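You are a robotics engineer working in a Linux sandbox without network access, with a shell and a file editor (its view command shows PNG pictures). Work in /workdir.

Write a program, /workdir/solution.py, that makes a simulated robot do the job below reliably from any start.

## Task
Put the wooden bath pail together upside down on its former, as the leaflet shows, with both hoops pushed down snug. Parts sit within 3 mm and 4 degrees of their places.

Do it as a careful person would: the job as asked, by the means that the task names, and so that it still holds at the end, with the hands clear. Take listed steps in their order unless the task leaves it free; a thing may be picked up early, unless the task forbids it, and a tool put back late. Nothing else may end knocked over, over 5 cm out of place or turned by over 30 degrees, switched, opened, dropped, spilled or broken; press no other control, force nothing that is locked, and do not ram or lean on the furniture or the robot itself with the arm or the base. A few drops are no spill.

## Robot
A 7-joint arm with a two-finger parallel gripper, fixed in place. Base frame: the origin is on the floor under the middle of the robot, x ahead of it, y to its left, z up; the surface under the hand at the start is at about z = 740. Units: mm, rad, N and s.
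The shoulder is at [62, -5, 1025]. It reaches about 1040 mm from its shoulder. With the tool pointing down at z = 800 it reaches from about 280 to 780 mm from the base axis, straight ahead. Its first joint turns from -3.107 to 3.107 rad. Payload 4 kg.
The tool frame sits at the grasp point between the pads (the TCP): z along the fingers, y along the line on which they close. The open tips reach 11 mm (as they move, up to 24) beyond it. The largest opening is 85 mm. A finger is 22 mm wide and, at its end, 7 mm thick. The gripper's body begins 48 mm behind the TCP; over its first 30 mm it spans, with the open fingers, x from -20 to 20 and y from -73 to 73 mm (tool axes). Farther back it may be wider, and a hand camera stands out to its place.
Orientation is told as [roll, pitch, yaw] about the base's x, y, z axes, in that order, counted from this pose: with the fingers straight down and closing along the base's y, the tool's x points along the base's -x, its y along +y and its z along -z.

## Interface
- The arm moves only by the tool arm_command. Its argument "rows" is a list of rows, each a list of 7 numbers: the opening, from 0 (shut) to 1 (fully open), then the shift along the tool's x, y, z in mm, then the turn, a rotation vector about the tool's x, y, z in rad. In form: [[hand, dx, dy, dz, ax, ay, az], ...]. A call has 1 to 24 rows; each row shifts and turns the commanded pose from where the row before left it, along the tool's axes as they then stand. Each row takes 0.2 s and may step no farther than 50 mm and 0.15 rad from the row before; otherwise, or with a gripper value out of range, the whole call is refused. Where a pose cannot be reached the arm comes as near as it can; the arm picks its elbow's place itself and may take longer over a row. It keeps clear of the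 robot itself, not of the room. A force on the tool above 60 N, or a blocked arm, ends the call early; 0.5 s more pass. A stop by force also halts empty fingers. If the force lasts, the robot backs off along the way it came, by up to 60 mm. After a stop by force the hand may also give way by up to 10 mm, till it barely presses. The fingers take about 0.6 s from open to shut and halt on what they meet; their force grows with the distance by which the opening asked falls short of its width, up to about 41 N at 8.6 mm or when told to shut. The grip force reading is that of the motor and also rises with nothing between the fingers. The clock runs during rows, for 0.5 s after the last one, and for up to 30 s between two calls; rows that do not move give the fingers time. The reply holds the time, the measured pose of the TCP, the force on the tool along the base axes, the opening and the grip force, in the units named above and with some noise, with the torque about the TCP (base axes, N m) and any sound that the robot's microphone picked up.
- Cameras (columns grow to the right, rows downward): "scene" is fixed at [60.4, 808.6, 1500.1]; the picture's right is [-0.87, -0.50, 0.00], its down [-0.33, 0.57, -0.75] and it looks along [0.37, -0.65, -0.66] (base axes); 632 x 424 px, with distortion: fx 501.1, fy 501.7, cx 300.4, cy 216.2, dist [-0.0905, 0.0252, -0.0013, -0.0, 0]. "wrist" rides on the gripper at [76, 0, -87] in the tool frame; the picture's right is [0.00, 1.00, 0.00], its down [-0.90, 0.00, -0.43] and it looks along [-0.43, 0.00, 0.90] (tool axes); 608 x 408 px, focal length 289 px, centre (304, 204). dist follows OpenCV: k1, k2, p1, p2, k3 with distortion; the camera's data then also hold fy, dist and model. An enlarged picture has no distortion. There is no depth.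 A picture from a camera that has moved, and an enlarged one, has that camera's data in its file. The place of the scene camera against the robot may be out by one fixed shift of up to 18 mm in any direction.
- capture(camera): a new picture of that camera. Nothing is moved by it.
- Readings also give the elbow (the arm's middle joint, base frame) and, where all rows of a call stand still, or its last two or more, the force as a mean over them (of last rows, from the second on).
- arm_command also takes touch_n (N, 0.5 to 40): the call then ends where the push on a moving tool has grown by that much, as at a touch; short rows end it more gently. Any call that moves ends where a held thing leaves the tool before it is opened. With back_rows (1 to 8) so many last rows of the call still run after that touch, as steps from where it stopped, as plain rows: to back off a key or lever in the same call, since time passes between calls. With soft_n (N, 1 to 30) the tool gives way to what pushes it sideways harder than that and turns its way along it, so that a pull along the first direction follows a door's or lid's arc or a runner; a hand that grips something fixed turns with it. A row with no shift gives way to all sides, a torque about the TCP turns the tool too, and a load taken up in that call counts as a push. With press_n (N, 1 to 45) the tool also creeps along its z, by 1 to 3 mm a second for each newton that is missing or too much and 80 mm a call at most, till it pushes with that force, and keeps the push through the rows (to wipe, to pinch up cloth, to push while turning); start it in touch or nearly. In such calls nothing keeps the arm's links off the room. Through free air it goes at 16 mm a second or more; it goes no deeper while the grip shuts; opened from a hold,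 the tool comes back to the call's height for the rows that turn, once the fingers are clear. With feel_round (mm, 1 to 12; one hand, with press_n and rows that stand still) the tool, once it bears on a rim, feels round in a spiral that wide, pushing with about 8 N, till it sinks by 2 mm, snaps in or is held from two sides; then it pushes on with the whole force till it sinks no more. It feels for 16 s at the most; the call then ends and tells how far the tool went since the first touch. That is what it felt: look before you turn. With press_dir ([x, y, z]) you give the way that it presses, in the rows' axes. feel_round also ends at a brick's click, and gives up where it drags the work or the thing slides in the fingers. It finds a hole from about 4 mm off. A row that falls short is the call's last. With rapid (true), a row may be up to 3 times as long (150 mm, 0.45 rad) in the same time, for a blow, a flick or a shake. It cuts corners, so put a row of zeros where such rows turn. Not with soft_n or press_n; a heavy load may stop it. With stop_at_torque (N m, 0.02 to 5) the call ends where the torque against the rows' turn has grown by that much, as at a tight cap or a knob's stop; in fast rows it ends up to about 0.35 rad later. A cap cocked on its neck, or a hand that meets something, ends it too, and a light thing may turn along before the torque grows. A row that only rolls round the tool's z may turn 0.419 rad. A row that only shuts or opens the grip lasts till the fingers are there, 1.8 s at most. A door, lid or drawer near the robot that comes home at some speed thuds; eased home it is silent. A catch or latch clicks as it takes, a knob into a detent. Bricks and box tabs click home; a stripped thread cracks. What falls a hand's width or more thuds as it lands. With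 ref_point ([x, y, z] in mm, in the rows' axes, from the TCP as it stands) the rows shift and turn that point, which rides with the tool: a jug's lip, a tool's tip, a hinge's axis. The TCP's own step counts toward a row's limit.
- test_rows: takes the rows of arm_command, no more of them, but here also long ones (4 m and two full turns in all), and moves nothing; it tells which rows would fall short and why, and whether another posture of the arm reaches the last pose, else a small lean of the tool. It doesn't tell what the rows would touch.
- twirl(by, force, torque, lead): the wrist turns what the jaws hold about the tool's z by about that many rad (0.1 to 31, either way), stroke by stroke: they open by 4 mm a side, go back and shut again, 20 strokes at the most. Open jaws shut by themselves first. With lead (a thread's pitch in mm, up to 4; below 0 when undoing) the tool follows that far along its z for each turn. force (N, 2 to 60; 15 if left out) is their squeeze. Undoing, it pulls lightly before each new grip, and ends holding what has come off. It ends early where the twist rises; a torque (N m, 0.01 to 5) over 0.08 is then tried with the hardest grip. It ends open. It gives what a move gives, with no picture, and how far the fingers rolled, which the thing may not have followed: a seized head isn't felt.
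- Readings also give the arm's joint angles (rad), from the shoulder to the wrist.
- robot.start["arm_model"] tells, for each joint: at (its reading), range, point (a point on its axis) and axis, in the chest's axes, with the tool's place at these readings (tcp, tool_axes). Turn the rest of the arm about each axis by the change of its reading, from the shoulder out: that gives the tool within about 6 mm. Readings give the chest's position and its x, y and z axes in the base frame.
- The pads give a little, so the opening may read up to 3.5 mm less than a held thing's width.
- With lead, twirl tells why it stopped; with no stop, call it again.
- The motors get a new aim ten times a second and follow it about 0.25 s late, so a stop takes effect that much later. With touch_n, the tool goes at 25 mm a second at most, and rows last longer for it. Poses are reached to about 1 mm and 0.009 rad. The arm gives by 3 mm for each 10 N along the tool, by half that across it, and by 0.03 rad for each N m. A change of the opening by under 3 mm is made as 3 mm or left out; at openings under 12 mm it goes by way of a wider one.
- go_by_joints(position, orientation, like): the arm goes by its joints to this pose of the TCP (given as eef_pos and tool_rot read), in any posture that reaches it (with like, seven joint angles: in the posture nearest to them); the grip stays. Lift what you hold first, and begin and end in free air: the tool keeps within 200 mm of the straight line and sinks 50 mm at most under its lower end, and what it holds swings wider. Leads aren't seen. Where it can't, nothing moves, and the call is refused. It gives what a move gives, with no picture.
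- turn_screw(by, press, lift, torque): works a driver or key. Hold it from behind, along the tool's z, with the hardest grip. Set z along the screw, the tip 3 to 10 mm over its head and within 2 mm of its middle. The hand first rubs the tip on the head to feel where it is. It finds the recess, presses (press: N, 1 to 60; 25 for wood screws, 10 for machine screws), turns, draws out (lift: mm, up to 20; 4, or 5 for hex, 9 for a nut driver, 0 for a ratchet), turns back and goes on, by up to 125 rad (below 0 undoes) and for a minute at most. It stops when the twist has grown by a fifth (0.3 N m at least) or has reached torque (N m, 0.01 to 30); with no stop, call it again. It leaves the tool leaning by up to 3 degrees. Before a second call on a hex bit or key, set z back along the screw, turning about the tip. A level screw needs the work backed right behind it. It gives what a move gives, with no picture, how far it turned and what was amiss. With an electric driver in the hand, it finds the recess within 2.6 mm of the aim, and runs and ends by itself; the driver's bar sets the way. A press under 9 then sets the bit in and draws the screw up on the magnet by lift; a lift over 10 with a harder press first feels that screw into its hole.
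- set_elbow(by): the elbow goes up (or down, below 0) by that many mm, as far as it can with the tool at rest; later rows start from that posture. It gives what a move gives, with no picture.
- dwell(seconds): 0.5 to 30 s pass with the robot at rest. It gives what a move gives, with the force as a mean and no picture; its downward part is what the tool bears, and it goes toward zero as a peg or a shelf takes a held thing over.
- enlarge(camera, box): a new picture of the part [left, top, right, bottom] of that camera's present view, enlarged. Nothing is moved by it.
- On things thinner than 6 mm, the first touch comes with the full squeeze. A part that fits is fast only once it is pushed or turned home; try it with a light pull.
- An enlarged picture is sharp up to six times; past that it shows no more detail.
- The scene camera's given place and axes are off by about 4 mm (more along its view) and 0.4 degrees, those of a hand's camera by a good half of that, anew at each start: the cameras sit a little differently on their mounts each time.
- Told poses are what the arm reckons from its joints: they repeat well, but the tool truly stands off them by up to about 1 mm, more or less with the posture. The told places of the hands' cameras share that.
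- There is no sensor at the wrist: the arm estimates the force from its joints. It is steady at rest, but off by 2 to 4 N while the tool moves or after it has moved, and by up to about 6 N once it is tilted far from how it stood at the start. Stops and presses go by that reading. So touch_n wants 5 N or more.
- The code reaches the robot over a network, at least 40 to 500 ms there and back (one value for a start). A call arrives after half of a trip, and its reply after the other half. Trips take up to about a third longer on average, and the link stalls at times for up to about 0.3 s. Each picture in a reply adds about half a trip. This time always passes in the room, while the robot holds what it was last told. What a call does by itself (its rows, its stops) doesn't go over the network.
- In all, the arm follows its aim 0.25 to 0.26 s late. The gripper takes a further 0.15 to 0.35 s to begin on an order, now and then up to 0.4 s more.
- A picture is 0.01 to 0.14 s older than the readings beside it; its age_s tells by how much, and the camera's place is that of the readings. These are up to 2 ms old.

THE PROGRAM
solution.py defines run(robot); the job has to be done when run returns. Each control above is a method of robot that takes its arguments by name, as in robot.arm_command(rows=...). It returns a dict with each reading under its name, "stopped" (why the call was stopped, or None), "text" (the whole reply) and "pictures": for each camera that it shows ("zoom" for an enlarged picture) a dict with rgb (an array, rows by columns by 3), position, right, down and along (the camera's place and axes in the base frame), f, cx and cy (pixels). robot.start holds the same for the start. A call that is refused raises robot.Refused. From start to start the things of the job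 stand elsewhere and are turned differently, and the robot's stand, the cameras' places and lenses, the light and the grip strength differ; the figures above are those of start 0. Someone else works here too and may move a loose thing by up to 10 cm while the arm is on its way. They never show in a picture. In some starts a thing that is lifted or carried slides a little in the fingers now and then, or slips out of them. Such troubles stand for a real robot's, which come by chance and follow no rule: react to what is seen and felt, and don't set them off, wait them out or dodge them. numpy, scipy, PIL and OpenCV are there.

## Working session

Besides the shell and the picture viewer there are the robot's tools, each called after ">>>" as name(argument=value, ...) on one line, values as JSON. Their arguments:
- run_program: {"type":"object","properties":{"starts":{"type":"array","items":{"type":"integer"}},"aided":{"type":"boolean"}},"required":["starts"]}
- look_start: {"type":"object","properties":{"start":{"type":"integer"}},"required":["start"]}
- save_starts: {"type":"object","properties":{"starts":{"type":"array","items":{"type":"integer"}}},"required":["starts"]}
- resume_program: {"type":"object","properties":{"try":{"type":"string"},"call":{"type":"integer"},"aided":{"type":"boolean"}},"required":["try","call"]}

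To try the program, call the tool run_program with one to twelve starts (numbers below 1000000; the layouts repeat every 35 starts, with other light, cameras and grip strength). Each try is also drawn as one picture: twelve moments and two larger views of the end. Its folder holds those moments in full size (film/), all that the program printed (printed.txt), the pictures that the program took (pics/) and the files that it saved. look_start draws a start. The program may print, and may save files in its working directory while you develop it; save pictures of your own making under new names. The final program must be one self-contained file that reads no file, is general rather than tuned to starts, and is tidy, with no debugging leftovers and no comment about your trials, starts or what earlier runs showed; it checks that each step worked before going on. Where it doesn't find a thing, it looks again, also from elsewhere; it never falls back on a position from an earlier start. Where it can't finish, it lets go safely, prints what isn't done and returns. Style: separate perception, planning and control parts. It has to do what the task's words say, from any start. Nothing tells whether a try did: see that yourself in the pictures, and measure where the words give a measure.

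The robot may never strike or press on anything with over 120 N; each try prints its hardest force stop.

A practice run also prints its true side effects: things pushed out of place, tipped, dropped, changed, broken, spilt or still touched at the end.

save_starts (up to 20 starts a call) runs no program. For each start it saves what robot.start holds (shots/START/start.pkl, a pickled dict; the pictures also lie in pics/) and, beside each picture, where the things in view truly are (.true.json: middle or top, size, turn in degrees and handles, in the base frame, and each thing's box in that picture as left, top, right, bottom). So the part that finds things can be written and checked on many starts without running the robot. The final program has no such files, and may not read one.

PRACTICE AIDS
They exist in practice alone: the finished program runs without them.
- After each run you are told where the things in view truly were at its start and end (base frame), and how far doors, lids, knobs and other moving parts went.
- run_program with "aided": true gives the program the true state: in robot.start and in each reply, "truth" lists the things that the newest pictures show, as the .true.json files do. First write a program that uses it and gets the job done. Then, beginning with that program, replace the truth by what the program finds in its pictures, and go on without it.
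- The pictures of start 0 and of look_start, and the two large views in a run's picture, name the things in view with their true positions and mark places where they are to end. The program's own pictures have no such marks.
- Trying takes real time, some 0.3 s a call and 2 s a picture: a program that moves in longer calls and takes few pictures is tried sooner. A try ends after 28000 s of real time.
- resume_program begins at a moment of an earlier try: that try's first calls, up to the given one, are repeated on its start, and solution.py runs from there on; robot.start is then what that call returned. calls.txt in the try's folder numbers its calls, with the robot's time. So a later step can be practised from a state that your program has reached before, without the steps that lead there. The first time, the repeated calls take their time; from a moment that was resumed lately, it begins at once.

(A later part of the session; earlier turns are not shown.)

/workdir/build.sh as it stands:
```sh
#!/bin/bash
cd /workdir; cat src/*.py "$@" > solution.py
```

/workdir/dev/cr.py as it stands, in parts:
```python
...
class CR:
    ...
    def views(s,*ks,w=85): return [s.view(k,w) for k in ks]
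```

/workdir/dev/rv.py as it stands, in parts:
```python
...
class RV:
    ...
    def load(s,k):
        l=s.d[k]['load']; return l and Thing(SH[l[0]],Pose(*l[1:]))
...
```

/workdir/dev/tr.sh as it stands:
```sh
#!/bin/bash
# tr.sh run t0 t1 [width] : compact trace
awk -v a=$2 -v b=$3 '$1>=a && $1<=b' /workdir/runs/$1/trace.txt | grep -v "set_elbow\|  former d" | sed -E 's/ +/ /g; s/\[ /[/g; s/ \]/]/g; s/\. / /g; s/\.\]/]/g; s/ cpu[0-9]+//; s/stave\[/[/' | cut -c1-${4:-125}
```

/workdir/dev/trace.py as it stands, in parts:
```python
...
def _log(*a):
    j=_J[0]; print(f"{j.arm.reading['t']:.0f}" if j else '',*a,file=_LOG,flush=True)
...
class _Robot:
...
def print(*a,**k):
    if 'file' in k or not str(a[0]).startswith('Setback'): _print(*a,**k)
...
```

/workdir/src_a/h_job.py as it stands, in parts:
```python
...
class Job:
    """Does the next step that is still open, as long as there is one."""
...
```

```bash
cd /workdir && cut -c1-300 dev/res0.py; echo ----; cut -c1-200 dev/resume.py; tail -5 dev/trace.py
```

```text
MODEL0={'at': [0.38991, 0.46426, -0.30875, 1.24651, 0.13718, 1.45142, 2.4576], 'range': [[-3.05433, 3.05433], [-2.19911, 2.19911], [-3.05433, 3.05433], [0.03491, 2.53073], [-3.05433, 3.05433], [-2.04204, 2.04204], [-3.05433, 3.05433]], 'point': [[60.0, 0.0, -128.4], [62.0, -5.0, 0.0], [151.6, 24.9, 
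def patch(robot):
    if 'arm_model' not in robot.start: print('no model in resume'); robot.start['arm_model']=MODEL0
CAM_P=np.array([76.5,0,-87.4]); CAM_R=np.array([[0,1,0],[-0.9029,0,-0.4299],[-0.4299,0,0.9029]]).T
def look(cam,target,down):
    z=unit(np.array(target,float)-cam); x=unit(np.cross(down,z)); y=np.cross(z,x)
    R=np.c_[x,y,z]@CAM_R.T; R=Rotation.from_matrix(R).as_matrix()
    return np.array(cam)-R@CAM_P,R
----

# ---- hot start from an earlier try (dev only)
_SH={x.name:x for x in (FORMER,RACK,TRAY,THIN_HOOP,BROAD_HOOP,BOTTOM,STAVE,PEDESTAL)}
def _hot(robot,candidates):
    now=robot.start
    name,pic,t=min(candidates,key=lambda c:abs(now['t']-c[2]))
    st=_pk.load(open(f"/workdir/shots/{int(name.split('start')[1])%35}/start.pkl",'rb'))
    r=_Robot(robot); r.start=st; j=Job(r); _J[0]=j; a=j.arm; a.reading=robot.dwell(seconds=0.5); a.aim=a.pose; a.opening=float(min(a.width,85))
    e=_pk.load(open(f'/workdir/runs/{name}/views.pkl','rb'))[pic]
    j.hand.camera.told=Pose(*e['cam'][:2]); j.hand.camera.error=Pose(*e['cam'][2:]); j.hand.camera.board_hue=23.3
    j.world.things=[Thing(_SH[n],Pose(p,R),0.7) for n,p,R in e['world']]; j.world.align(); j.ring_seen=True
    return j
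def _truth(tag,shoot=True):
    if shoot: _J[0].hand.picture(_J[0].world.one(FORMER).pose.apply(PAIL.skin))
    T=_TR[0]; f=[x for x in T if 'former' in x['name']]; S=[x for x in T if 'pail stave' in x['name']]
    _log('TRUTH',tag,[(x['name'][:5],x['centre'],x['tilt'],x['foot_top_z']) for x in T if 'copper' in x['name'] and x['centre'][2]>765],
          'r',np.mean([np.hypot(*(np.array(x['centre'])-f[0]['centre'])[:2]) for x in S]).round(2) if f else None,'zmax',max([0]+[x['centre'][2] for x in S]),'F',_J[0].arm.force)
def run(robot):
    j=Job(_Robot(robot)); _J[0]=j
    try: j.run()
    except Exception: _log(_tb.format_exc()); print(_tb.format_exc()[-600:])
    _pk.dump(_VIEWS,open('views.pkl','wb')); print('t',round(j.arm.reading['t']),'calls',j.hand.robot.n,'pics',len(_VIEWS),'cpu',round(_tm.process_time()))
```

```bash
cd /workdir && cat > dev/cold.py <<'E'

# ---- cold start from an earlier try (dev only)
def run(robot):
    st=_pk.load(open(f"/workdir/shots/{_START}/start.pkl",'rb'))
    r=_Robot(robot); r.start=st; j=Job(r); _J[0]=j; a=j.arm; a.reading=robot.dwell(seconds=0.5); a.aim=a.pose; a.opening=float(min(a.width,85))
    try: j.run()
    except Exception: _log(_tb.format_exc()); print(_tb.format_exc()[-600:])
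    _pk.dump(_VIEWS,open('views.pkl','wb')); print('t',round(j.arm.reading['t']),'calls',j.hand.robot.n,'pics',len(_VIEWS),'cpu',round(_tm.process_time()))
E
echo "_START=1007" > /tmp/s.py; ./build.sh dev/trace.py dev/cold.py /tmp/s.py
```

```text
(no output)
```

>>> resume_program(try="032_start1007", call=384)

```text
start 1007: the program ran to its end; ended at 3335 s after 1153 calls; force stops 0; side effects: none; picture: runs/036_start1007/film.png
truly, at the start (base frame, mm): pail former middle [671.0, -39.0, 789.0], turned -87.0 degrees; pail bottom middle [569.0, -288.0, 791.0], turned -88.0 degrees; pail stave middle [519.0, 386.0, 796.0], turned 180.0 degrees; pail stave middle [519.0, 323.0, 796.0], turned 180.0 degrees; pail stave middle [519.0, 260.0, 796.0], turned 180.0 degrees; pail stave middle [519.0, 197.0, 796.0], turned 180.0 degrees; pail stave middle [519.0, 134.0, 796.0], turned 180.0 degrees; pail stave middle [668.0, 310.0, 762.0], turned -168.0 degrees; pail stave middle [579.0, 323.0, 796.0], turned 180.0 degrees; pail stave middle [579.0, 260.0, 796.0], turned 180.0 degrees; pail stave middle [579.0, 197.0, 796.0], turned 180.0 degrees; pail stave middle [579.0, 134.0, 796.0], turned 180.0 degrees; thin copper hoop middle [765.0, 330.0, 752.0], turned -3.0 degrees; broad copper hoop middle [756.0, -386.0, 756.0], turned -169.0 degrees; hoop board middle [655.0, -330.0, 763.0], turned -88.0 degrees
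truly, at the end (base frame, mm): pail former middle [672.0, -39.0, 789.0], turned -87.0 degrees; pail bottom middle [672.0, -39.0, 843.0], turned -69.0 degrees; pail stave middle [673.0, 40.0, 808.0], turned 89.0 degrees; pail stave middle [626.0, 26.0, 808.0], turned 126.0 degrees; pail stave middle [719.0, 25.0, 808.0], turned 53.0 degrees; pail stave middle [746.0, -64.0, 808.0], turned -19.0 degrees; pail stave middle [718.0, -103.0, 808.0], turned -54.0 degrees; pail stave middle [597.0, -13.0, 808.0], turned 161.0 degrees; pail stave middle [597.0, -62.0, 808.0], turned -163.0 degrees; pail stave middle [747.0, -15.0, 808.0], turned 18.0 degrees; pail stave middle [625.0, -102.0, 808.0], turned -127.0 degrees; pail stave middle [671.0, -117.0, 808.0], turned -90.0 degrees; thin copper hoop middle [672.0, -39.0, 783.0], turned 134.0 degrees; broad copper hoop middle [672.0, -39.0, 830.0], turned 121.0 degrees; stave rack middle [663.0, 266.0, 758.0], turned -90.0 degrees
The pail is together.
t 3335 calls 1152 pics 416 cpu 438
```

```bash
cd /workdir; grep "==\|SETBACK\|take \|STOP" runs/036_start1007/trace.txt | sed -E 's/ +/ /g; s/ cpu[0-9]+//; s/call [0-9]+ //' | cut -c1-110 | head -150
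```

```text
763 == survey pic 0
763 == overview pic 0
796 == locate pic 9
812 == overview pic 12
955 SETBACK there is no way to find the bottom
955 == recover pic 43
960 == check_boards pic 43
960 == overview pic 43
973 == review pic 47
985 == search_staves pic 50
985 == review pic 50
1016 == overview pic 54
1054 == review pic 58
1081 == review pic 61
1098 == review pic 64
1116 == review pic 67
1132 == take_round pic 70
1132 == locate pic 70
1132 == overview pic 70
1162 == move_stave pic 77
1173 take open30 w9.3 cost2.1 z [ 0. 9. -100.] at [-4.6 0. 67.9]
1182 == set_stave_down pic 78
1199 == review pic 79
1213 == move_stave pic 82
1220 take open20 w9.3 cost1.8 z [ -6. 9. -99.] at [-4.3 0. 64.4]
1229 == set_stave_down pic 83
1245 == review pic 84
1256 == move_stave pic 87
1264 take open30 w9.3 cost4.9 z [ 1. -0. -100.] at [-4.6 0. 67.9]
1272 == set_stave_down pic 88
1289 == review pic 89
1300 == move_stave pic 92
1300 == review pic 92
1315 == move_stave pic 95
1324 take open30 w9.3 cost16.1 z [-26. 4. -96.] at [ -2.8 -40.1 -25. ]
1334 == set_stave_down pic 96
1349 == review pic 97
1360 == move_stave pic 100
1372 take open62 w51.3 cost3.9 z [ 37. 18. -91.] at [-20.2 -0. 25.2]
1382 == set_stave_down pic 101
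1394 STOP 261 arm_command stopped in row 5: the held thing left the tool; the commanded pose is [516.7, 267.4,
1396 SETBACK the stave slipped out of the fingers
1396 == recover pic 102
1399 == check_boards pic 102
1399 == overview pic 102
1418 == review pic 106
1432 == move_stave pic 109
1432 == review pic 109
1455 == check_boards pic 112
1455 == overview pic 112
1481 == search_staves pic 116
1481 == overview pic 116
1498 == review pic 120
1513 == review pic 123
1536 == review pic 127
1561 == move_stave pic 131
1576 take open30 w9.3 cost0.1 z [ 10. -1. -100.] at [-4.3 0. 64.4]
1585 == set_stave_down pic 132
1604 == review pic 136
1614 == move_stave pic 139
1619 take open30 w9.3 cost0.1 z [-16. 0. -99.] at [-4.3 0. 64.4]
1628 == set_stave_down pic 140
1648 == review pic 144
1659 == move_stave pic 147
1663 take open30 w9.3 cost4.0 z [ -0. 8. -100.] at [-4.6 0. 67.9]
1672 == set_stave_down pic 148
1690 == review pic 152
1700 == move_stave pic 155
1705 take open30 w9.3 cost5.2 z [ -1. -0. -100.] at [-5.2 11.6 64.4]
1714 == set_stave_down pic 156
1732 == review pic 160
1742 == move_stave pic 163
1747 take open30 w9.3 cost6.0 z [ 0. 8. -100.] at [-4.6 0. 67.9]
1756 == set_stave_down pic 164
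1773 == review pic 168
1784 == move_stave pic 171
1784 == review pic 171
1796 == move_stave pic 174
1804 take open63 w52.0 cost2.3 z [ 81. -1. -58.] at [-8.1 -0. 1.5]
1810 STOP 466 arm_command stopped in row 9: the held thing left the tool; the commanded pose is [562.2, 273.2,
1813 SETBACK the stave slipped out of the fingers
1813 == recover pic 175
1814 == check_boards pic 175
1814 == overview pic 175
1833 == review pic 179
1846 == search_staves pic 182
1846 == overview pic 182
1876 == review pic 186
1896 == review pic 189
1925 == review pic 193
1955 == review pic 197
1986 == move_stave pic 201
1998 take open30 w9.3 cost0.2 z [-16. -0. -99.] at [-4.3 0. 64.4]
2007 == set_stave_down pic 202
2026 == review pic 206
2037 == move_stave pic 209
2046 take open20 w9.3 cost2.0 z [ -5. 7. -100.] at [-4.3 0. 64.4]
2050 SETBACK something is in the way
2050 == recover pic 210
2051 == check_boards pic 210
2051 == overview pic 210
2069 == review pic 214
2084 == search_staves pic 217
2084 == overview pic 217
2108 == review pic 221
2126 == review pic 224
2145 == review pic 227
2171 == move_stave pic 231
2171 == review pic 231
2190 == move_stave pic 234
2202 take open30 w9.3 cost16.3 z [ 52. 6. -85.] at [-4.9 39.6 0. ]
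2212 == set_stave_down pic 235
2237 == review pic 236
2251 == move_stave pic 239
2261 take open63 w52.0 cost2.7 z [ 35. -22. -91.] at [-18.9 -0. 13.1]
2271 == set_stave_down pic 240
2307 == review pic 243
2318 == move_stave pic 246
2327 take open63 w52.0 cost3.2 z [ 50. -29. -81.] at [-18.4 0. 18. ]
2336 == set_stave_down pic 247
2360 == review pic 248
2374 == move_stave pic 251
2382 take open30 w9.3 cost1.9 z [ 18. -0. -98.] at [-4.6 0. 67.9]
2390 == set_stave_down pic 252
2411 == review pic 256
2424 == look_ring_over pic 259
2424 == review pic 259
2440 == move_stave pic 263
2451 take open30 w9.3 cost5.6 z [ 0. -0. -100.] at [-4.7 0. 69.4]
2460 == set_stave_down pic 264
2469 SETBACK something is in the way
2469 == recover pic 266
2472 == set_stave_down pic 266
2488 == review pic 267
2498 == check_boards pic 270
2498 == overview pic 270
2512 == locate pic 274
2544 == check_boards pic 280
2544 == overview pic 280
2558 == review pic 284
2570 == search_staves pic 287
2570 == overview pic 287
2599 == review pic 291
2615 == move_stave pic 294
2620 take open30 w9.3 cost0.2 z [ -8. 0. -100.] at [-4.3 0. 64.4]
2626 STOP 799 arm_command stopped in row 7: the held thing left the tool; the commanded pose is [591.3, 266.9,
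2628 SETBACK the stave slipped out of the fingers
2628 == recover pic 295
2629 == check_boards pic 295
2629 == overview pic 295
```

```bash
cd /workdir && dev/tr.sh 036_start1007 760 1300 130 | grep -v " ease" | head -90
```

```text
763 == survey call 0 pic 0
763 == overview call 0 pic 0
796 put bottom[818.6 169.7 819.8] t56.0 s0.43
796 put thin hoop[769.9 333 743.1] t1.6 s0.49
796 put broad hoop[756.3 -385.8 743.6] t0.3 s0.52
796 == locate call 18 pic 9
812 == overview call 24 pic 12
830 put bottom[673.6 -40.1 837.3] t7.2 s0.47
842 put bottom[674.7 -44.1 837.5] t2.6 s0.44
857 put bottom[674 -43.7 838.8] t4.6 s0.38
870 put bottom[675.4 -40.4 834.5] t1.4 s0.43
884 put bottom[675.2 -42.6 835.3] t2.3 s0.38
899 put bottom[672.4 -37.2 835.4] t5.0 s0.41
913 put bottom[838.5 115.6 807.5] t65.8 s0.31
926 put bottom[910 6.1 813.3] t74.3 s0.37
955 SETBACK there is no way to find the bottom
955 == recover call 87 pic 43
960 == check_boards call 88 pic 43
960 == overview call 88 pic 43
973 put rack[657.9 263.9 746] t0.0 s0.48
973 put hoop board[656.8 -328.4 746] t0.0 s0.39
973 == review call 96 pic 47
985 found [719.4 -102.6 805.8] t0.2 s0.55 r77.8 y-55
985 found [672.9 -116.6 806.3] t1.1 s0.56 r76.4 y-90
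985 found [599.4 -64.9 808.5] t0.4 s0.65 r77.5 y-161
985 == search_staves call 102 pic 50
985 == review call 102 pic 50
1016 put rack[657.9 263.9 746] t0.0 s0.48
1016 found [578.9 117 768.9] t90.0 s0.73 y175 up
1016 == overview call 111 pic 54
1054 found [749.7 -15.4 806.6] t2.1 s0.64 r80.8 y18
1054 found [718.7 25.7 806.6] t0.2 s0.52 r80.3 y55
1054 found [624.9 26.7 805.4] t2.6 s0.47 r82.4 y127
1054 found [595.3 -15.4 807.3] t167.1 s0.68 r81.5 y164
1054 found [857.4 60.1 800.2] t90.9 s0.43 y18 up
1054 found [747.7 -64.2 806.3] t0.2 s0.82 r78.6 y-18
1054 == review call 119 pic 58
1081 found [748.2 -64.1 807.1] t0.6 s0.54 r79.0 y-18
1081 == review call 126 pic 61
1098 found [720.6 27.3 806.8] t1.4 s0.62 r82.7 y55
1098 found [673.6 41 805.8] t0.7 s0.71 r81.3 y91
1098 found [748.7 -15.1 808.3] t1.8 s0.65 r79.9 y19
1098 == review call 132 pic 64
1116 put [673.3 40.9 805.9] t0.3 s0.54 r81.1 y91
1116 found [626.2 26.5 805.9] t1.3 s0.57 r81.4 y126
1116 == review call 138 pic 67
1132 put [597.6 -63.3 806.5] t0.6 s0.59 r78.7 y-161
1132 put [625.8 26.7 806.2] t1.1 s0.53 r81.8 y126
1132 found [597.9 -13.8 806.5] t0.2 s0.61 r79.5 y163
1132 == take_round call 144 pic 70
1132 == locate call 144 pic 70
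1132 == overview call 144 pic 70
1148 put bottom[673.7 -40.4 837.4] t8.8 s0.62
1162 put bottom[674.4 -38.9 839.5] t6.9 s0.45
1162 == move_stave call 158 pic 77
1173 confirm [673.4 41.7 805.9] t0.2 s0.54 r81.9 y91 d [0.2 0.8 0]
1173 take open30 w9.3 cost2.1 z [0 9 -100] at [-4.6 0 67.9]
1182 holding 9.2 9.2
1182 == set_stave_down call 165 pic 78
1186 inhand [575.6 268.9 879.5] t3.8 s0.78 y179 d [3.4 -0.2 6.5] [-1.4 3.2 -0.4]
1195 put [581.4 264.6 797.1] t0.6 s0.78 y179
1199 == review call 174 pic 79
1213 put rack[657.9 263.9 746] t0.0 s0.48
1213 put [581.2 265.9 794.3] t2.8 s0.79 y179
1213 == move_stave call 181 pic 82
1220 confirm [625.4 26.6 806.2] t0.4 s0.53 r82.0 y126 d [-0.4 -0.1 -0]
1220 take open20 w9.3 cost1.8 z [-6 9 -99] at [-4.3 0 64.4]
1229 holding 9.2 9.2
1229 == set_stave_down call 187 pic 83
1232 inhand [574.5 201.9 885.3] t1.3 s0.78 y-180 d [-0.6 -0.7 0.9] [-0.4 -0.7 -1.2]
1241 put [579.9 202.2 796.3] t0.2 s0.78 y179
1245 == review call 196 pic 84
1256 put rack[657.9 263.9 746] t0.0 s0.48
1256 put [580.8 203.4 793.4] t1.0 s0.61 y179
1256 == move_stave call 202 pic 87
1264 confirm [718.8 25.4 806.8] t0.9 s0.62 r80.1 y55 d [-1.8 -2 -0]
1264 take open30 w9.3 cost4.9 z [1 -0 -100] at [-4.6 0 67.9]
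1272 holding 9.7 9.2
1272 == set_stave_down call 208 pic 88
1276 inhand [605.3 327.9 884] t1.4 s0.79 y-1 d [0.5 0.5 2.2] [-1.9 0.2 0.5]
1285 put [599.2 327.7 796.7] t0.5 s0.79 y-1
1289 == review call 217 pic 89
1300 put rack[657.9 263.9 746] t0.0 s0.48
1300 put [600.1 329.2 796.5] t0.2 s0.58 y-0
1300 == move_stave call 223 pic 92
1300 == review call 223 pic 92
```

```bash
cd /workdir && python3 - <<'E'
import pickle,cv2,numpy as np
d=pickle.load(open('runs/036_start1007/views.pkl','rb'))
ks=[93,95,96,97,98,232,234,235,236,237]
w,h=360,240
S=np.zeros((2*h,5*w,3),np.uint8)
for i,k in enumerate(ks):
    im=cv2.resize(cv2.imdecode(d[k]['rgb'],1)[:,:,::-1],(w,h),interpolation=cv2.INTER_AREA); cv2.putText(im,str(k),(3,14),0,0.5,(0,255,255),1)
    S[h*(i//5):h*(i//5+1),w*(i%5):w*(i%5+1)]=im
cv2.imwrite('v/a.png',S)
E
dev/tr.sh 036_start1007 1315 1400 130 | grep -v " ease"; dev/tr.sh 036_start1007 2190 2262 130 | grep -v " ease"
```

```text
1315 put rack[657.9 263.9 746] t0.0 s0.48
1315 put [577.9 116.6 769.2] t90.0 s0.72 y175 up
1315 == move_stave call 229 pic 95
1324 confirm [576.7 117.2 769.2] t90.5 s0.72 y176 up d [-1.2 0.6 -0]
1324 take open30 w9.3 cost16.1 z [-26 4 -96] at [-2.8 -40.1 -25]
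1334 holding 8.4 8.4
1334 == set_stave_down call 235 pic 96
1338 inhand [702.2 203 834.5] t94.5 s0.66 y113 hollow d [-0.6 -0.8 2.9] [-0.6 1 -0.1]
1345 put [701.8 203 766.6] t93.4 s0.66 y113 hollow
1349 == review call 242 pic 97
1360 put rack[657.9 263.9 746] t0.0 s0.48
1360 put [701.9 204.9 750.3] t95.2 s0.57 y31 hollow
1360 == move_stave call 248 pic 100
1372 confirm [702.3 205.6 750.2] t94.8 s0.57 y26 hollow d [0.4 0.7 -0.1]
1372 take open62 w51.3 cost3.9 z [37 18 -91] at [-20.2 -0 25.2]
1382 holding 51.2 50.4
1382 == set_stave_down call 255 pic 101
1389 inhand [551.1 264.6 887.5] t0.4 s0.59 y0 d [-2.7 -0.9 6.3] [-1.3 -0.6 0.1]
1394 STOP 261 arm_command stopped in row 5: the held thing left the tool; the commanded pose is [516.7, 267.4, 836.8] [1.4, 1.6, -
1396 SETBACK the stave slipped out of the fingers
1396 == recover call 261 pic 102
1399 == check_boards call 262 pic 102
1399 == overview call 262 pic 102
2190 put rack[664.4 267.1 746] t0.0 s0.46
2190 put [550.1 199.5 767.8] t88.8 s0.69 y6 up
2190 == move_stave call 606 pic 234
2202 confirm [549.2 200.6 767.7] t89.2 s0.69 y6 up d [-1 1.1 -0.1]
2202 take open30 w9.3 cost16.3 z [52 6 -85] at [-4.9 39.6 0]
2212 holding 9.2 8.8
2212 == set_stave_down call 613 pic 235
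2221 inhand [676.5 240.3 835.2] t88.0 s0.74 y-114 hollow d [-4.1 -0.4 2.1] [0.3 -6.9 -0.4]
2233 put [680.1 236.7 768.9] t93.5 s0.74 y-113 hollow
2237 == review call 623 pic 236
2251 put rack[664.4 267.1 746] t0.0 s0.46
2251 put [678.3 231.5 752.6] t95.4 s0.69 y-38 hollow
2251 == move_stave call 630 pic 239
2261 confirm [675.5 232.7 752.5] t94.2 s0.69 y-37 hollow d [-2.8 1.2 -0.1]
2261 take open63 w52.0 cost2.7 z [35 -22 -91] at [-18.9 -0 13.1]
```

View /workdir/v/a.png

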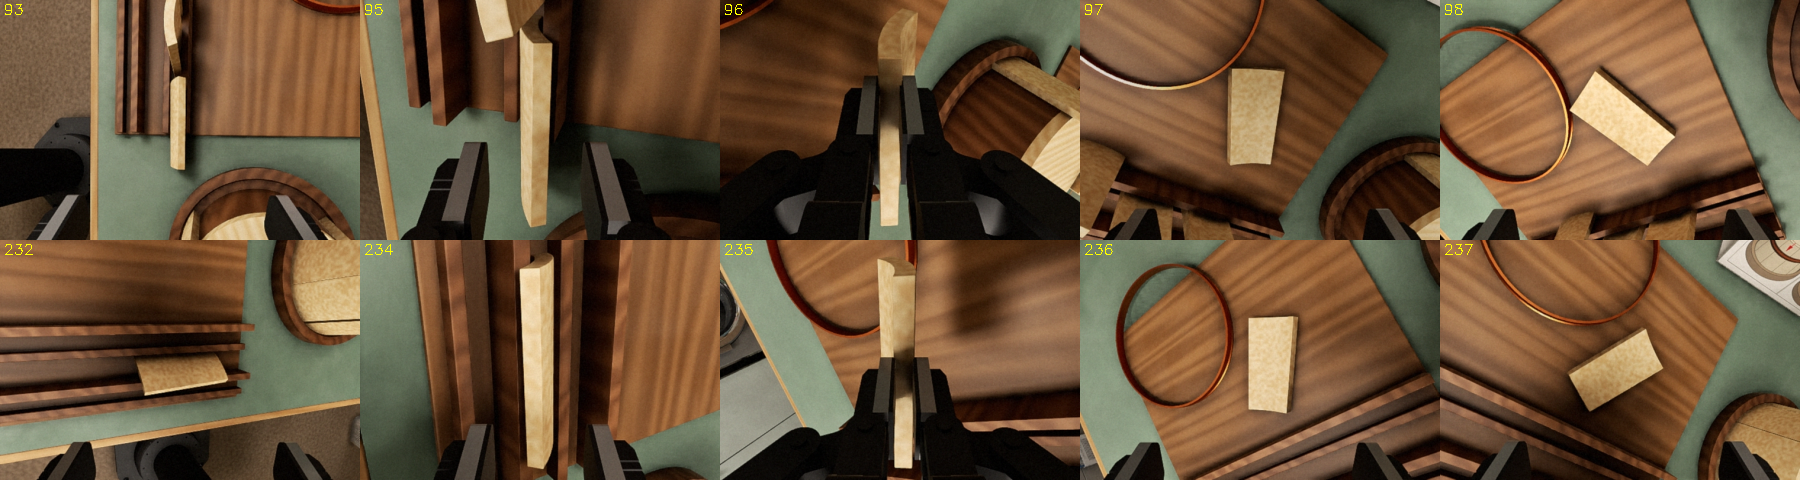

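```bash
cd /workdir && rm -rf src_v8 && cp -r src src_v8 && ./build.sh dev/trace.py && awk 'length>120' src/*.py; df -h /workdir | tail -1; du -sh runs
```

```text
/dev/vda        252G   12G   70G  14% /
9.2G	runs
```

>>> run_program(starts=[1012,1013,1014,1015,1016,1017,1018,1019,1020,1021,1022,1023])

```text
start 1012: the program ran to its end; ended at 852 s after 420 calls; force stops 0; side effects: none; picture: runs/037_start1012/film.png
truly, at the start (base frame, mm): pail former middle [550.0, -46.0, 789.0], turned -91.0 degrees; pail bottom middle [492.0, -272.0, 791.0], turned -95.0 degrees; pail stave middle [417.0, 384.0, 796.0], turned -180.0 degrees; pail stave middle [417.0, 321.0, 796.0], turned -180.0 degrees; pail stave middle [417.0, 258.0, 796.0], turned -180.0 degrees; pail stave middle [417.0, 195.0, 796.0], turned -180.0 degrees; pail stave middle [417.0, 132.0, 796.0], turned -180.0 degrees; pail stave middle [477.0, 384.0, 796.0], turned -180.0 degrees; pail stave middle [477.0, 321.0, 796.0], turned -180.0 degrees; pail stave middle [477.0, 258.0, 796.0], turned -180.0 degrees; pail stave middle [562.0, 351.0, 752.0], turned 98.0 degrees; pail stave middle [477.0, 132.0, 796.0], turned -180.0 degrees; thin copper hoop middle [619.0, 218.0, 752.0], turned -90.0 degrees; broad copper hoop middle [663.0, -382.0, 756.0], turned -16.0 degrees; hoop board middle [572.0, -324.0, 763.0], turned -95.0 degrees
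truly, at the end (base frame, mm): pail former middle [550.0, -46.0, 789.0], turned -91.0 degrees; pail bottom middle [550.0, -46.0, 843.0], turned -86.0 degrees; pail stave middle [475.0, -70.0, 808.0], turned -163.0 degrees; pail stave middle [505.0, 18.0, 808.0], turned 126.0 degrees; pail stave middle [598.0, 17.0, 808.0], turned 53.0 degrees; pail stave middle [625.0, -72.0, 808.0], turned -19.0 degrees; pail stave middle [596.0, -111.0, 808.0], turned -54.0 degrees; pail stave middle [476.0, -21.0, 808.0], turned 161.0 degrees; pail stave middle [551.0, 32.0, 808.0], turned 89.0 degrees; pail stave middle [626.0, -23.0, 808.0], turned 17.0 degrees; pail stave middle [503.0, -109.0, 808.0], turned -127.0 degrees; pail stave middle [550.0, -125.0, 808.0], turned -91.0 degrees; thin copper hoop middle [550.0, -46.0, 784.0], turned 150.0 degrees; broad copper hoop middle [550.0, -46.0, 832.0], turned 33.0 degrees; stave rack middle [553.0, 258.0, 758.0], turned -90.0 degrees; hoop board middle [572.0, -324.0, 763.0], turned -95.0 degrees
The pail is together.
t 852 calls 420 pics 119 cpu 37

start 1013: the program ran to its end; ended at 1449 s after 748 calls; force stops 0; side effects: none; picture: runs/037_start1013/film.png
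truly, at the start (base frame, mm): pail former middle [480.0, 3.0, 789.0], turned -95.0 degrees; pail bottom middle [408.0, -234.0, 791.0], turned -91.0 degrees; pail stave middle [383.0, 444.0, 796.0], turned -178.0 degrees; pail stave middle [385.0, 382.0, 796.0], turned -178.0 degrees; pail stave middle [387.0, 319.0, 796.0], turned -178.0 degrees; pail stave middle [389.0, 256.0, 796.0], turned -178.0 degrees; pail stave middle [587.0, 417.0, 752.0], turned 152.0 degrees; pail stave middle [512.0, 348.0, 761.0], turned 134.0 degrees; pail stave middle [517.0, 394.0, 766.0], turned 105.0 degrees; pail stave middle [447.0, 321.0, 796.0], turned -178.0 degrees; pail stave middle [449.0, 258.0, 796.0], turned -178.0 degrees; pail stave middle [451.0, 195.0, 796.0], turned -178.0 degrees; thin copper hoop middle [590.0, 285.0, 752.0], turned -88.0 degrees; broad copper hoop middle [628.0, -306.0, 756.0], turned -80.0 degrees; stave rack middle [523.0, 323.0, 758.0], turned -88.0 degrees
truly, at the end (base frame, mm): pail former middle [480.0, 3.0, 789.0], turned -95.0 degrees; pail bottom middle [480.0, 3.0, 843.0], turned -81.0 degrees; pail stave middle [527.0, 66.0, 808.0], turned 54.0 degrees; pail stave middle [481.0, 81.0, 808.0], turned 90.0 degrees; pail stave middle [555.0, 27.0, 808.0], turned 18.0 degrees; pail stave middle [555.0, -22.0, 808.0], turned -18.0 degrees; pail stave middle [434.0, -60.0, 808.0], turned -126.0 degrees; pail stave middle [405.0, 28.0, 808.0], turned 162.0 degrees; pail stave middle [405.0, -21.0, 808.0], turned -162.0 degrees; pail stave middle [434.0, 67.0, 808.0], turned 126.0 degrees; pail stave middle [526.0, -61.0, 808.0], turned -54.0 degrees; pail stave middle [480.0, -76.0, 808.0], turned -90.0 degrees; thin copper hoop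 middle [480.0, 3.0, 782.0], turned -78.0 degrees; broad copper hoop middle [480.0, 3.0, 830.0], turned 20.0 degrees; hoop board middle [492.0, -280.0, 763.0], turned -91.0 degrees; stave rack middle [523.0, 323.0, 758.0], turned -88.0 degrees
The pail is together.
t 1449 calls 748 pics 217 cpu 158

start 1014: the program ran to its end; ended at 900 s after 445 calls; force stops 0; side effects: none; picture: runs/037_start1014/film.png
truly, at the start (base frame, mm): pail former middle [487.0, 107.0, 789.0], turned -96.0 degrees; pail bottom middle [403.0, -136.0, 791.0], turned -89.0 degrees; pail stave middle [369.0, 536.0, 796.0], turned 180.0 degrees; pail stave middle [369.0, 473.0, 796.0], turned 180.0 degrees; pail stave middle [509.0, 552.0, 752.0], turned -47.0 degrees; pail stave middle [369.0, 347.0, 796.0], turned 180.0 degrees; pail stave middle [369.0, 284.0, 796.0], turned 180.0 degrees; pail stave middle [429.0, 536.0, 796.0], turned 180.0 degrees; pail stave middle [429.0, 473.0, 796.0], turned 180.0 degrees; pail stave middle [429.0, 410.0, 796.0], turned 180.0 degrees; pail stave middle [429.0, 347.0, 796.0], turned 180.0 degrees; pail stave middle [429.0, 284.0, 796.0], turned 180.0 degrees; thin copper hoop middle [613.0, 382.0, 752.0], turned -122.0 degrees; broad copper hoop middle [568.0, -254.0, 756.0], turned -162.0 degrees
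truly, at the end (base frame, mm): pail former middle [487.0, 107.0, 789.0], turned -96.0 degrees; pail bottom middle [488.0, 107.0, 843.0], turned -80.0 degrees; pail stave middle [413.0, 82.0, 808.0], turned -162.0 degrees; pail stave middle [441.0, 170.0, 808.0], turned 126.0 degrees; pail stave middle [441.0, 43.0, 808.0], turned -126.0 degrees; pail stave middle [562.0, 131.0, 808.0], turned 18.0 degrees; pail stave middle [534.0, 43.0, 809.0], turned -54.0 degrees; pail stave middle [413.0, 131.0, 808.0], turned 162.0 degrees; pail stave middle [488.0, 185.0, 808.0], turned 90.0 degrees; pail stave middle [534.0, 170.0, 808.0], turned 54.0 degrees; pail stave middle [562.0, 82.0, 808.0], turned -18.0 degrees; pail stave middle [488.0, 28.0, 808.0], turned -90.0 degrees; thin copper hoop middle [488.0, 107.0, 781.0], turned 8.0 degrees; broad copper hoop middle [488.0, 107.0, 830.0], turned -82.0 degrees; stave rack middle [505.0, 410.0, 758.0], turned -90.0 degrees; hoop board middle [489.0, -180.0, 763.0], turned -89.0 degrees
The pail is together.
t 900 calls 445 pics 124 cpu 48

start 1015: the program ran to its end; ended at 941 s after 455 calls; force stops 0; side effects: none; picture: runs/037_start1015/film.png
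truly, at the start (base frame, mm): pail former middle [470.0, 60.0, 789.0], turned -96.0 degrees; pail bottom middle [429.0, -194.0, 791.0], turned -91.0 degrees; pail stave middle [371.0, 489.0, 796.0], turned -173.0 degrees; pail stave middle [378.0, 426.0, 796.0], turned -173.0 degrees; pail stave middle [386.0, 364.0, 796.0], turned -173.0 degrees; pail stave middle [393.0, 301.0, 796.0], turned -173.0 degrees; pail stave middle [401.0, 239.0, 796.0], turned -173.0 degrees; pail stave middle [430.0, 496.0, 796.0], turned -173.0 degrees; pail stave middle [438.0, 434.0, 796.0], turned -173.0 degrees; pail stave middle [490.0, 470.0, 752.0], turned 112.0 degrees; pail stave middle [453.0, 308.0, 796.0], turned -173.0 degrees; pail stave middle [460.0, 246.0, 796.0], turned -173.0 degrees; thin copper hoop middle [591.0, 348.0, 752.0], turned -83.0 degrees; broad copper hoop middle [609.0, -287.0, 756.0], turned -158.0 degrees
truly, at the end (base frame, mm): pail former middle [470.0, 60.0, 789.0], turned -96.0 degrees; pail bottom middle [471.0, 60.0, 843.0], turned -92.0 degrees; pail stave middle [396.0, 36.0, 808.0], turned -162.0 degrees; pail stave middle [425.0, 124.0, 808.0], turned 126.0 degrees; pail stave middle [517.0, 123.0, 808.0], turned 54.0 degrees; pail stave middle [545.0, 84.0, 808.0], turned 17.0 degrees; pail stave middle [516.0, -4.0, 808.0], turned -55.0 degrees; pail stave middle [396.0, 85.0, 808.0], turned 162.0 degrees; pail stave middle [471.0, 139.0, 808.0], turned 90.0 degrees; pail stave middle [424.0, -3.0, 808.0], turned -126.0 degrees; pail stave middle [545.0, 35.0, 808.0], turned -18.0 degrees; pail stave middle [470.0, -18.0, 808.0], turned -90.0 degrees; thin copper hoop middle [470.0, 60.0, 780.0], turned -112.0 degrees; broad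 copper hoop middle [471.0, 60.0, 831.0], turned -119.0 degrees; hoop board middle [513.0, -240.0, 763.0], turned -91.0 degrees
The pail is together.
t 941 calls 455 pics 134 cpu 43

start 1016: the program ran to its end; ended at 1093 s after 568 calls; force stops 0; side effects: none; picture: runs/037_start1016/film.png
truly, at the start (base frame, mm): pail former middle [509.0, 164.0, 789.0], turned -91.0 degrees; pail bottom middle [462.0, -75.0, 791.0], turned -98.0 degrees; pail stave middle [369.0, 586.0, 796.0], turned 180.0 degrees; pail stave middle [516.0, 563.0, 752.0], turned -178.0 degrees; pail stave middle [369.0, 460.0, 796.0], turned 180.0 degrees; pail stave middle [369.0, 397.0, 796.0], turned 180.0 degrees; pail stave middle [369.0, 334.0, 796.0], turned 180.0 degrees; pail stave middle [429.0, 586.0, 796.0], turned 180.0 degrees; pail stave middle [429.0, 523.0, 796.0], turned 180.0 degrees; pail stave middle [429.0, 460.0, 796.0], turned 180.0 degrees; pail stave middle [429.0, 397.0, 796.0], turned 180.0 degrees; pail stave middle [429.0, 334.0, 796.0], turned 180.0 degrees; thin copper hoop middle [571.0, 420.0, 752.0], turned -90.0 degrees; broad copper hoop middle [657.0, -215.0, 756.0], turned 27.0 degrees
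truly, at the end (base frame, mm): pail former middle [509.0, 164.0, 789.0], turned -91.0 degrees; pail bottom middle [509.0, 164.0, 843.0], turned -99.0 degrees; pail stave middle [434.0, 139.0, 808.0], turned -162.0 degrees; pail stave middle [463.0, 100.0, 808.0], turned -126.0 degrees; pail stave middle [510.0, 242.0, 808.0], turned 89.0 degrees; pail stave middle [584.0, 188.0, 808.0], turned 18.0 degrees; pail stave middle [555.0, 100.0, 808.0], turned -54.0 degrees; pail stave middle [434.0, 188.0, 808.0], turned 162.0 degrees; pail stave middle [463.0, 228.0, 808.0], turned 126.0 degrees; pail stave middle [556.0, 227.0, 808.0], turned 54.0 degrees; pail stave middle [584.0, 139.0, 808.0], turned -18.0 degrees; pail stave middle [509.0, 85.0, 808.0], turned -90.0 degrees; thin copper hoop middle [509.0, 164.0, 784.0], turned -90.0 degrees; broad copper hoop middle [509.0, 164.0, 832.0], turned 123.0 degrees; hoop board middle [540.0, -132.0, 763.0], turned -98.0 degrees; stave rack middle [505.0, 460.0, 758.0], turned -90.0 degrees
The pail is together.
t 1093 calls 568 pics 169 cpu 65

start 1017: the program ran to its end; ended at 1984 s after 811 calls; force stops 0; side effects: pail stave5 on the floor; picture: runs/037_start1017/film.png
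truly, at the start (base frame, mm): pail former middle [469.0, 17.0, 789.0], turned -96.0 degrees; pail bottom middle [481.0, -232.0, 791.0], turned -87.0 degrees; pail stave middle [412.0, 444.0, 796.0], turned -176.0 degrees; pail stave middle [416.0, 381.0, 796.0], turned -176.0 degrees; pail stave middle [420.0, 318.0, 796.0], turned -176.0 degrees; pail stave middle [424.0, 255.0, 796.0], turned -176.0 degrees; pail stave middle [428.0, 193.0, 796.0], turned -176.0 degrees; pail stave middle [472.0, 448.0, 796.0], turned -176.0 degrees; pail stave middle [476.0, 385.0, 796.0], turned -176.0 degrees; pail stave middle [552.0, 416.0, 752.0], turned 31.0 degrees; pail stave middle [484.0, 259.0, 796.0], turned -176.0 degrees; pail stave middle [488.0, 196.0, 796.0], turned -176.0 degrees; thin copper hoop middle [624.0, 291.0, 752.0], turned -86.0 degrees; broad copper hoop middle [667.0, -328.0, 756.0], turned 142.0 degrees; stave rack middle [556.0, 327.0, 758.0], turned -86.0 degrees
truly, at the end (base frame, mm): pail former middle [469.0, 17.0, 789.0], turned -96.0 degrees; pail bottom middle [469.0, 16.0, 843.0], turned -66.0 degrees; pail stave middle [394.0, 42.0, 808.0], turned 162.0 degrees; pail stave middle [469.0, 96.0, 808.0], turned 90.0 degrees; pail stave middle [515.0, 81.0, 808.0], turned 55.0 degrees; pail stave middle [544.0, -8.0, 808.0], turned -17.0 degrees; pail stave middle [515.0, -48.0, 808.0], turned -54.0 degrees; pail stave middle [395.0, 295.0, 6.0], turned -126.0 degrees; pail stave middle [423.0, 81.0, 808.0], turned 126.0 degrees; pail stave middle [394.0, -8.0, 808.0], turned -162.0 degrees; pail stave middle [545.0, 41.0, 808.0], turned 19.0 degrees; pail stave middle [468.0, -62.0, 808.0], turned -91.0 degrees; thin copper hoop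 middle [624.0, 291.0, 752.0], turned -86.0 degrees; broad copper hoop middle [667.0, -328.0, 756.0], turned 142.0 degrees; hoop board middle [568.0, -273.0, 763.0], turned -87.0 degrees
Not done: the staves and what comes after.
t 1984 calls 811 pics 318 cpu 620

start 1018: the program ran to its end; ended at 2803 s after 1063 calls; force stops 0; side effects: pail stave0 on the floor; pail stave8 on the floor; picture: runs/037_start1018/film.png
truly, at the start (base frame, mm): pail former middle [552.0, 113.0, 789.0], turned 82.0 degrees; pail bottom middle [472.0, -145.0, 791.0], turned -89.0 degrees; pail stave middle [419.0, 536.0, 796.0], turned 180.0 degrees; pail stave middle [419.0, 473.0, 796.0], turned 180.0 degrees; pail stave middle [419.0, 410.0, 796.0], turned 180.0 degrees; pail stave middle [419.0, 347.0, 796.0], turned 180.0 degrees; pail stave middle [419.0, 284.0, 796.0], turned 180.0 degrees; pail stave middle [561.0, 562.0, 752.0], turned -39.0 degrees; pail stave middle [479.0, 473.0, 796.0], turned 180.0 degrees; pail stave middle [556.0, 484.0, 758.0], turned -103.0 degrees; pail stave middle [479.0, 347.0, 796.0], turned 180.0 degrees; pail stave middle [479.0, 284.0, 796.0], turned 180.0 degrees; thin copper hoop middle [621.0, 370.0, 752.0], turned -90.0 degrees; broad copper hoop middle [657.0, -160.0, 756.0], turned 7.0 degrees
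truly, at the end (base frame, mm): pail former middle [552.0, 113.0, 789.0], turned 82.0 degrees; pail bottom middle [552.0, 113.0, 843.0], turned -79.0 degrees; pail stave middle [599.0, 176.0, 808.0], turned 53.0 degrees; pail stave middle [627.0, 136.0, 808.0], turned 17.0 degrees; pail stave middle [627.0, 88.0, 808.0], turned -18.0 degrees; pail stave middle [598.0, 49.0, 808.0], turned -54.0 degrees; pail stave middle [477.0, 137.0, 808.0], turned 162.0 degrees; pail stave middle [553.0, 192.0, 808.0], turned 90.0 degrees; pail stave middle [505.0, 177.0, 808.0], turned 127.0 degrees; pail stave middle [551.0, 34.0, 808.0], turned -90.0 degrees; thin copper hoop middle [621.0, 370.0, 752.0], turned -90.0 degrees; broad copper hoop middle [657.0, -160.0, 756.0], turned 7.0 degrees; stave rack middle [555.0, 410.0, 758.0], turned -90.0 degrees
Not done: the staves and what comes after.
t 2803 calls 1063 pics 422 cpu 1056

start 1019: the program ran to its end; ended at 827 s after 429 calls; force stops 0; side effects: none; picture: runs/037_start1019/film.png
truly, at the start (base frame, mm): pail former middle [614.0, 114.0, 789.0], turned -97.0 degrees; pail bottom middle [531.0, -140.0, 791.0], turned -90.0 degrees; pail stave middle [473.0, 550.0, 796.0], turned 178.0 degrees; pail stave middle [471.0, 487.0, 796.0], turned 178.0 degrees; pail stave middle [469.0, 424.0, 796.0], turned 178.0 degrees; pail stave middle [467.0, 361.0, 796.0], turned 178.0 degrees; pail stave middle [465.0, 298.0, 796.0], turned 178.0 degrees; pail stave middle [533.0, 548.0, 796.0], turned 178.0 degrees; pail stave middle [606.0, 517.0, 752.0], turned -110.0 degrees; pail stave middle [529.0, 422.0, 796.0], turned 178.0 degrees; pail stave middle [527.0, 359.0, 796.0], turned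 178.0 degrees; pail stave middle [525.0, 296.0, 796.0], turned 178.0 degrees; thin copper hoop middle [670.0, 378.0, 752.0], turned -92.0 degrees; broad copper hoop middle [718.0, -208.0, 756.0], turned 126.0 degrees
truly, at the end (base frame, mm): pail former middle [614.0, 114.0, 789.0], turned -97.0 degrees; pail bottom middle [614.0, 114.0, 843.0], turned -71.0 degrees; pail stave middle [540.0, 90.0, 808.0], turned -162.0 degrees; pail stave middle [568.0, 177.0, 808.0], turned 126.0 degrees; pail stave middle [615.0, 192.0, 808.0], turned 90.0 degrees; pail stave middle [689.0, 138.0, 808.0], turned 18.0 degrees; pail stave middle [660.0, 50.0, 808.0], turned -54.0 degrees; pail stave middle [540.0, 138.0, 808.0], turned 162.0 degrees; pail stave middle [568.0, 50.0, 808.0], turned -126.0 degrees; pail stave middle [661.0, 177.0, 808.0], turned 54.0 degrees; pail stave middle [689.0, 89.0, 808.0], turned -18.0 degrees; pail stave middle [614.0, 35.0, 808.0], turned -90.0 degrees; thin copper hoop middle [614.0, 114.0, 781.0], turned -62.0 degrees; broad copper hoop middle [614.0, 114.0, 829.0], turned 97.0 degrees; stave rack middle [606.0, 420.0, 758.0], turned -92.0 degrees; hoop board middle [615.0, -185.0, 763.0], turned -90.0 degrees
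The pail is together.
t 827 calls 429 pics 117 cpu 41

start 1020: the program ran to its end; ended at 1055 s after 537 calls; force stops 0; side effects: none; picture: runs/037_start1020/film.png
truly, at the start (base frame, mm): pail former middle [566.0, -4.0, 789.0], turned -91.0 degrees; pail bottom middle [485.0, -218.0, 791.0], turned -91.0 degrees; pail stave middle [419.0, 436.0, 796.0], turned -180.0 degrees; pail stave middle [419.0, 373.0, 796.0], turned -180.0 degrees; pail stave middle [419.0, 310.0, 796.0], turned -180.0 degrees; pail stave middle [419.0, 247.0, 796.0], turned -180.0 degrees; pail stave middle [419.0, 184.0, 796.0], turned -180.0 degrees; pail stave middle [564.0, 434.0, 762.0], turned 114.0 degrees; pail stave middle [479.0, 373.0, 796.0], turned -180.0 degrees; pail stave middle [479.0, 310.0, 796.0], turned -180.0 degrees; pail stave middle [544.0, 402.0, 752.0], turned -119.0 degrees; pail stave middle [582.0, 187.0, 763.0], turned -112.0 degrees; thin copper hoop middle [621.0, 270.0, 752.0], turned -90.0 degrees; broad copper hoop middle [662.0, -364.0, 756.0], turned 16.0 degrees; stave rack middle [555.0, 310.0, 758.0], turned -90.0 degrees
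truly, at the end (base frame, mm): pail former middle [566.0, -4.0, 789.0], turned -91.0 degrees; pail bottom middle [566.0, -4.0, 843.0], turned -91.0 degrees; pail stave middle [520.0, 60.0, 808.0], turned 126.0 degrees; pail stave middle [566.0, 75.0, 808.0], turned 89.0 degrees; pail stave middle [641.0, 20.0, 808.0], turned 18.0 degrees; pail stave middle [612.0, -68.0, 808.0], turned -54.0 degrees; pail stave middle [566.0, -83.0, 808.0], turned -90.0 degrees; pail stave middle [491.0, -28.0, 808.0], turned -162.0 degrees; pail stave middle [612.0, 60.0, 808.0], turned 54.0 degrees; pail stave middle [641.0, -28.0, 808.0], turned -18.0 degrees; pail stave middle [520.0, -68.0, 808.0], turned -126.0 degrees; pail stave middle [491.0, 21.0, 808.0], turned 162.0 degrees; thin copper hoop middle [566.0, -4.0, 784.0], turned -160.0 degrees; broad copper hoop middle [566.0, -4.0, 832.0], turned 125.0 degrees; stave rack middle [555.0, 310.0, 758.0], turned -90.0 degrees; hoop board middle [570.0, -265.0, 763.0], turned -91.0 degrees
The pail is together.
t 1055 calls 537 pics 157 cpu 86

start 1021: the program ran to its end; ended at 729 s after 411 calls; force stops 0; side effects: none; picture: runs/037_start1021/film.png
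truly, at the start (base frame, mm): pail former middle [623.0, 7.0, 789.0], turned -89.0 degrees; pail bottom middle [566.0, -212.0, 791.0], turned -90.0 degrees; pail stave middle [525.0, 439.0, 796.0], turned 177.0 degrees; pail stave middle [521.0, 376.0, 796.0], turned 177.0 degrees; pail stave middle [518.0, 313.0, 796.0], turned 177.0 degrees; pail stave middle [514.0, 250.0, 796.0], turned 177.0 degrees; pail stave middle [510.0, 187.0, 796.0], turned 177.0 degrees; pail stave middle [585.0, 435.0, 796.0], turned 177.0 degrees; pail stave middle [658.0, 394.0, 752.0], turned 38.0 degrees; pail stave middle [578.0, 309.0, 796.0], turned 177.0 degrees; pail stave middle [574.0, 246.0, 796.0], turned 177.0 degrees; pail stave middle [570.0, 184.0, 796.0], turned 177.0 degrees; thin copper hoop middle [717.0, 261.0, 752.0], turned -93.0 degrees; broad copper hoop middle [730.0, -336.0, 756.0], turned -168.0 degrees; stave rack middle [654.0, 305.0, 758.0], turned -93.0 degrees
truly, at the end (base frame, mm): pail former middle [623.0, 7.0, 789.0], turned -89.0 degrees; pail bottom middle [623.0, 7.0, 843.0], turned -91.0 degrees; pail stave middle [548.0, -17.0, 808.0], turned -162.0 degrees; pail stave middle [578.0, 71.0, 808.0], turned 125.0 degrees; pail stave middle [624.0, 86.0, 808.0], turned 89.0 degrees; pail stave middle [698.0, 30.0, 808.0], turned 17.0 degrees; pail stave middle [669.0, -57.0, 808.0], turned -55.0 degrees; pail stave middle [549.0, 32.0, 808.0], turned 162.0 degrees; pail stave middle [577.0, -57.0, 808.0], turned -126.0 degrees; pail stave middle [670.0, 70.0, 808.0], turned 53.0 degrees; pail stave middle [698.0, -18.0, 808.0], turned -18.0 degrees; pail stave middle [623.0, -72.0, 808.0], turned -90.0 degrees; thin copper hoop middle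 [623.0, 7.0, 783.0], turned -154.0 degrees; broad copper hoop middle [623.0, 7.0, 832.0], turned 172.0 degrees; stave rack middle [654.0, 305.0, 758.0], turned -93.0 degrees; hoop board middle [651.0, -257.0, 763.0], turned -90.0 degrees
The pail is together.
t 729 calls 411 pics 115 cpu 43

start 1022: the program ran to its end; ended at 814 s after 429 calls; force stops 0; side effects: none; picture: runs/037_start1022/film.png
truly, at the start (base frame, mm): pail former middle [542.0, 71.0, 789.0], turned -89.0 degrees; pail bottom middle [493.0, -171.0, 791.0], turned -96.0 degrees; pail stave middle [421.0, 490.0, 796.0], turned -178.0 degrees; pail stave middle [554.0, 470.0, 752.0], turned -152.0 degrees; pail stave middle [426.0, 364.0, 796.0], turned -178.0 degrees; pail stave middle [428.0, 301.0, 796.0], turned -178.0 degrees; pail stave middle [431.0, 238.0, 796.0], turned -178.0 degrees; pail stave middle [481.0, 492.0, 796.0], turned -178.0 degrees; pail stave middle [484.0, 429.0, 796.0], turned -178.0 degrees; pail stave middle [486.0, 366.0, 796.0], turned -178.0 degrees; pail stave middle [488.0, 303.0, 796.0], turned -178.0 degrees; pail stave middle [490.0, 240.0, 796.0], turned -178.0 degrees; thin copper hoop middle [629.0, 331.0, 752.0], turned -88.0 degrees; broad copper hoop middle [624.0, -314.0, 756.0], turned -16.0 degrees; hoop board middle [572.0, -225.0, 763.0], turned -96.0 degrees
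truly, at the end (base frame, mm): pail former middle [542.0, 71.0, 789.0], turned -89.0 degrees; pail bottom middle [541.0, 71.0, 843.0], turned -86.0 degrees; pail stave middle [466.0, 48.0, 808.0], turned -163.0 degrees; pail stave middle [494.0, 8.0, 808.0], turned -127.0 degrees; pail stave middle [544.0, 150.0, 808.0], turned 88.0 degrees; pail stave middle [617.0, 94.0, 808.0], turned 17.0 degrees; pail stave middle [587.0, 6.0, 808.0], turned -55.0 degrees; pail stave middle [467.0, 97.0, 808.0], turned 161.0 degrees; pail stave middle [497.0, 136.0, 808.0], turned 125.0 degrees; pail stave middle [589.0, 133.0, 808.0], turned 53.0 degrees; pail stave middle [616.0, 45.0, 808.0], turned -19.0 degrees; pail stave middle [540.0, -8.0, 808.0], turned -91.0 degrees; thin copper hoop middle [542.0, 71.0, 783.0], turned -59.0 degrees; broad copper hoop middle [542.0, 71.0, 831.0], turned 34.0 degrees; stave rack middle [562.0, 369.0, 758.0], turned -88.0 degrees; hoop board middle [572.0, -225.0, 763.0], turned -96.0 degrees
The pail is together.
t 814 calls 429 pics 121 cpu 47

start 1023: the program ran to its end; ended at 2771 s after 1060 calls; force stops 0; side effects: pail stave3 on the floor; picture: runs/037_start1023/film.png
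truly, at the start (base frame, mm): pail former middle [535.0, 98.0, 789.0], turned -2.0 degrees; pail bottom middle [470.0, -120.0, 791.0], turned -90.0 degrees; pail stave middle [417.0, 539.0, 796.0], turned -177.0 degrees; pail stave middle [421.0, 476.0, 796.0], turned -177.0 degrees; pail stave middle [425.0, 413.0, 796.0], turned -177.0 degrees; pail stave middle [429.0, 350.0, 796.0], turned -177.0 degrees; pail stave middle [432.0, 288.0, 796.0], turned -177.0 degrees; pail stave middle [477.0, 543.0, 796.0], turned -177.0 degrees; pail stave middle [481.0, 480.0, 796.0], turned -177.0 degrees; pail stave middle [547.0, 521.0, 752.0], turned -11.0 degrees; pail stave middle [488.0, 354.0, 796.0], turned -177.0 degrees; pail stave middle [492.0, 291.0, 796.0], turned -177.0 degrees; thin copper hoop middle [629.0, 386.0, 752.0], turned -87.0 degrees; broad copper hoop middle [650.0, -257.0, 756.0], turned 119.0 degrees; stave rack middle [561.0, 421.0, 758.0], turned -87.0 degrees
truly, at the end (base frame, mm): pail former middle [535.0, 98.0, 789.0], turned -2.0 degrees; pail bottom middle [535.0, 98.0, 843.0], turned -69.0 degrees; pail stave middle [536.0, 179.0, 808.0], turned 89.0 degrees; pail stave middle [610.0, 122.0, 808.0], turned 18.0 degrees; pail stave middle [460.0, 124.0, 808.0], turned 161.0 degrees; pail stave middle [353.0, 326.0, 6.0], turned -160.0 degrees; pail stave middle [489.0, 163.0, 808.0], turned 125.0 degrees; pail stave middle [582.0, 162.0, 808.0], turned 53.0 degrees; pail stave middle [610.0, 73.0, 808.0], turned -19.0 degrees; pail stave middle [460.0, 73.0, 808.0], turned -162.0 degrees; pail stave middle [581.0, 34.0, 808.0], turned -55.0 degrees; pail stave middle [534.0, 20.0, 808.0], turned -91.0 degrees; thin copper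 hoop middle [630.0, 386.0, 752.0], turned -86.0 degrees; broad copper hoop middle [650.0, -257.0, 756.0], turned 119.0 degrees; hoop board middle [555.0, -165.0, 763.0], turned -90.0 degrees
Not done: the staves and what comes after.
t 2771 calls 1060 pics 419 cpu 807
```

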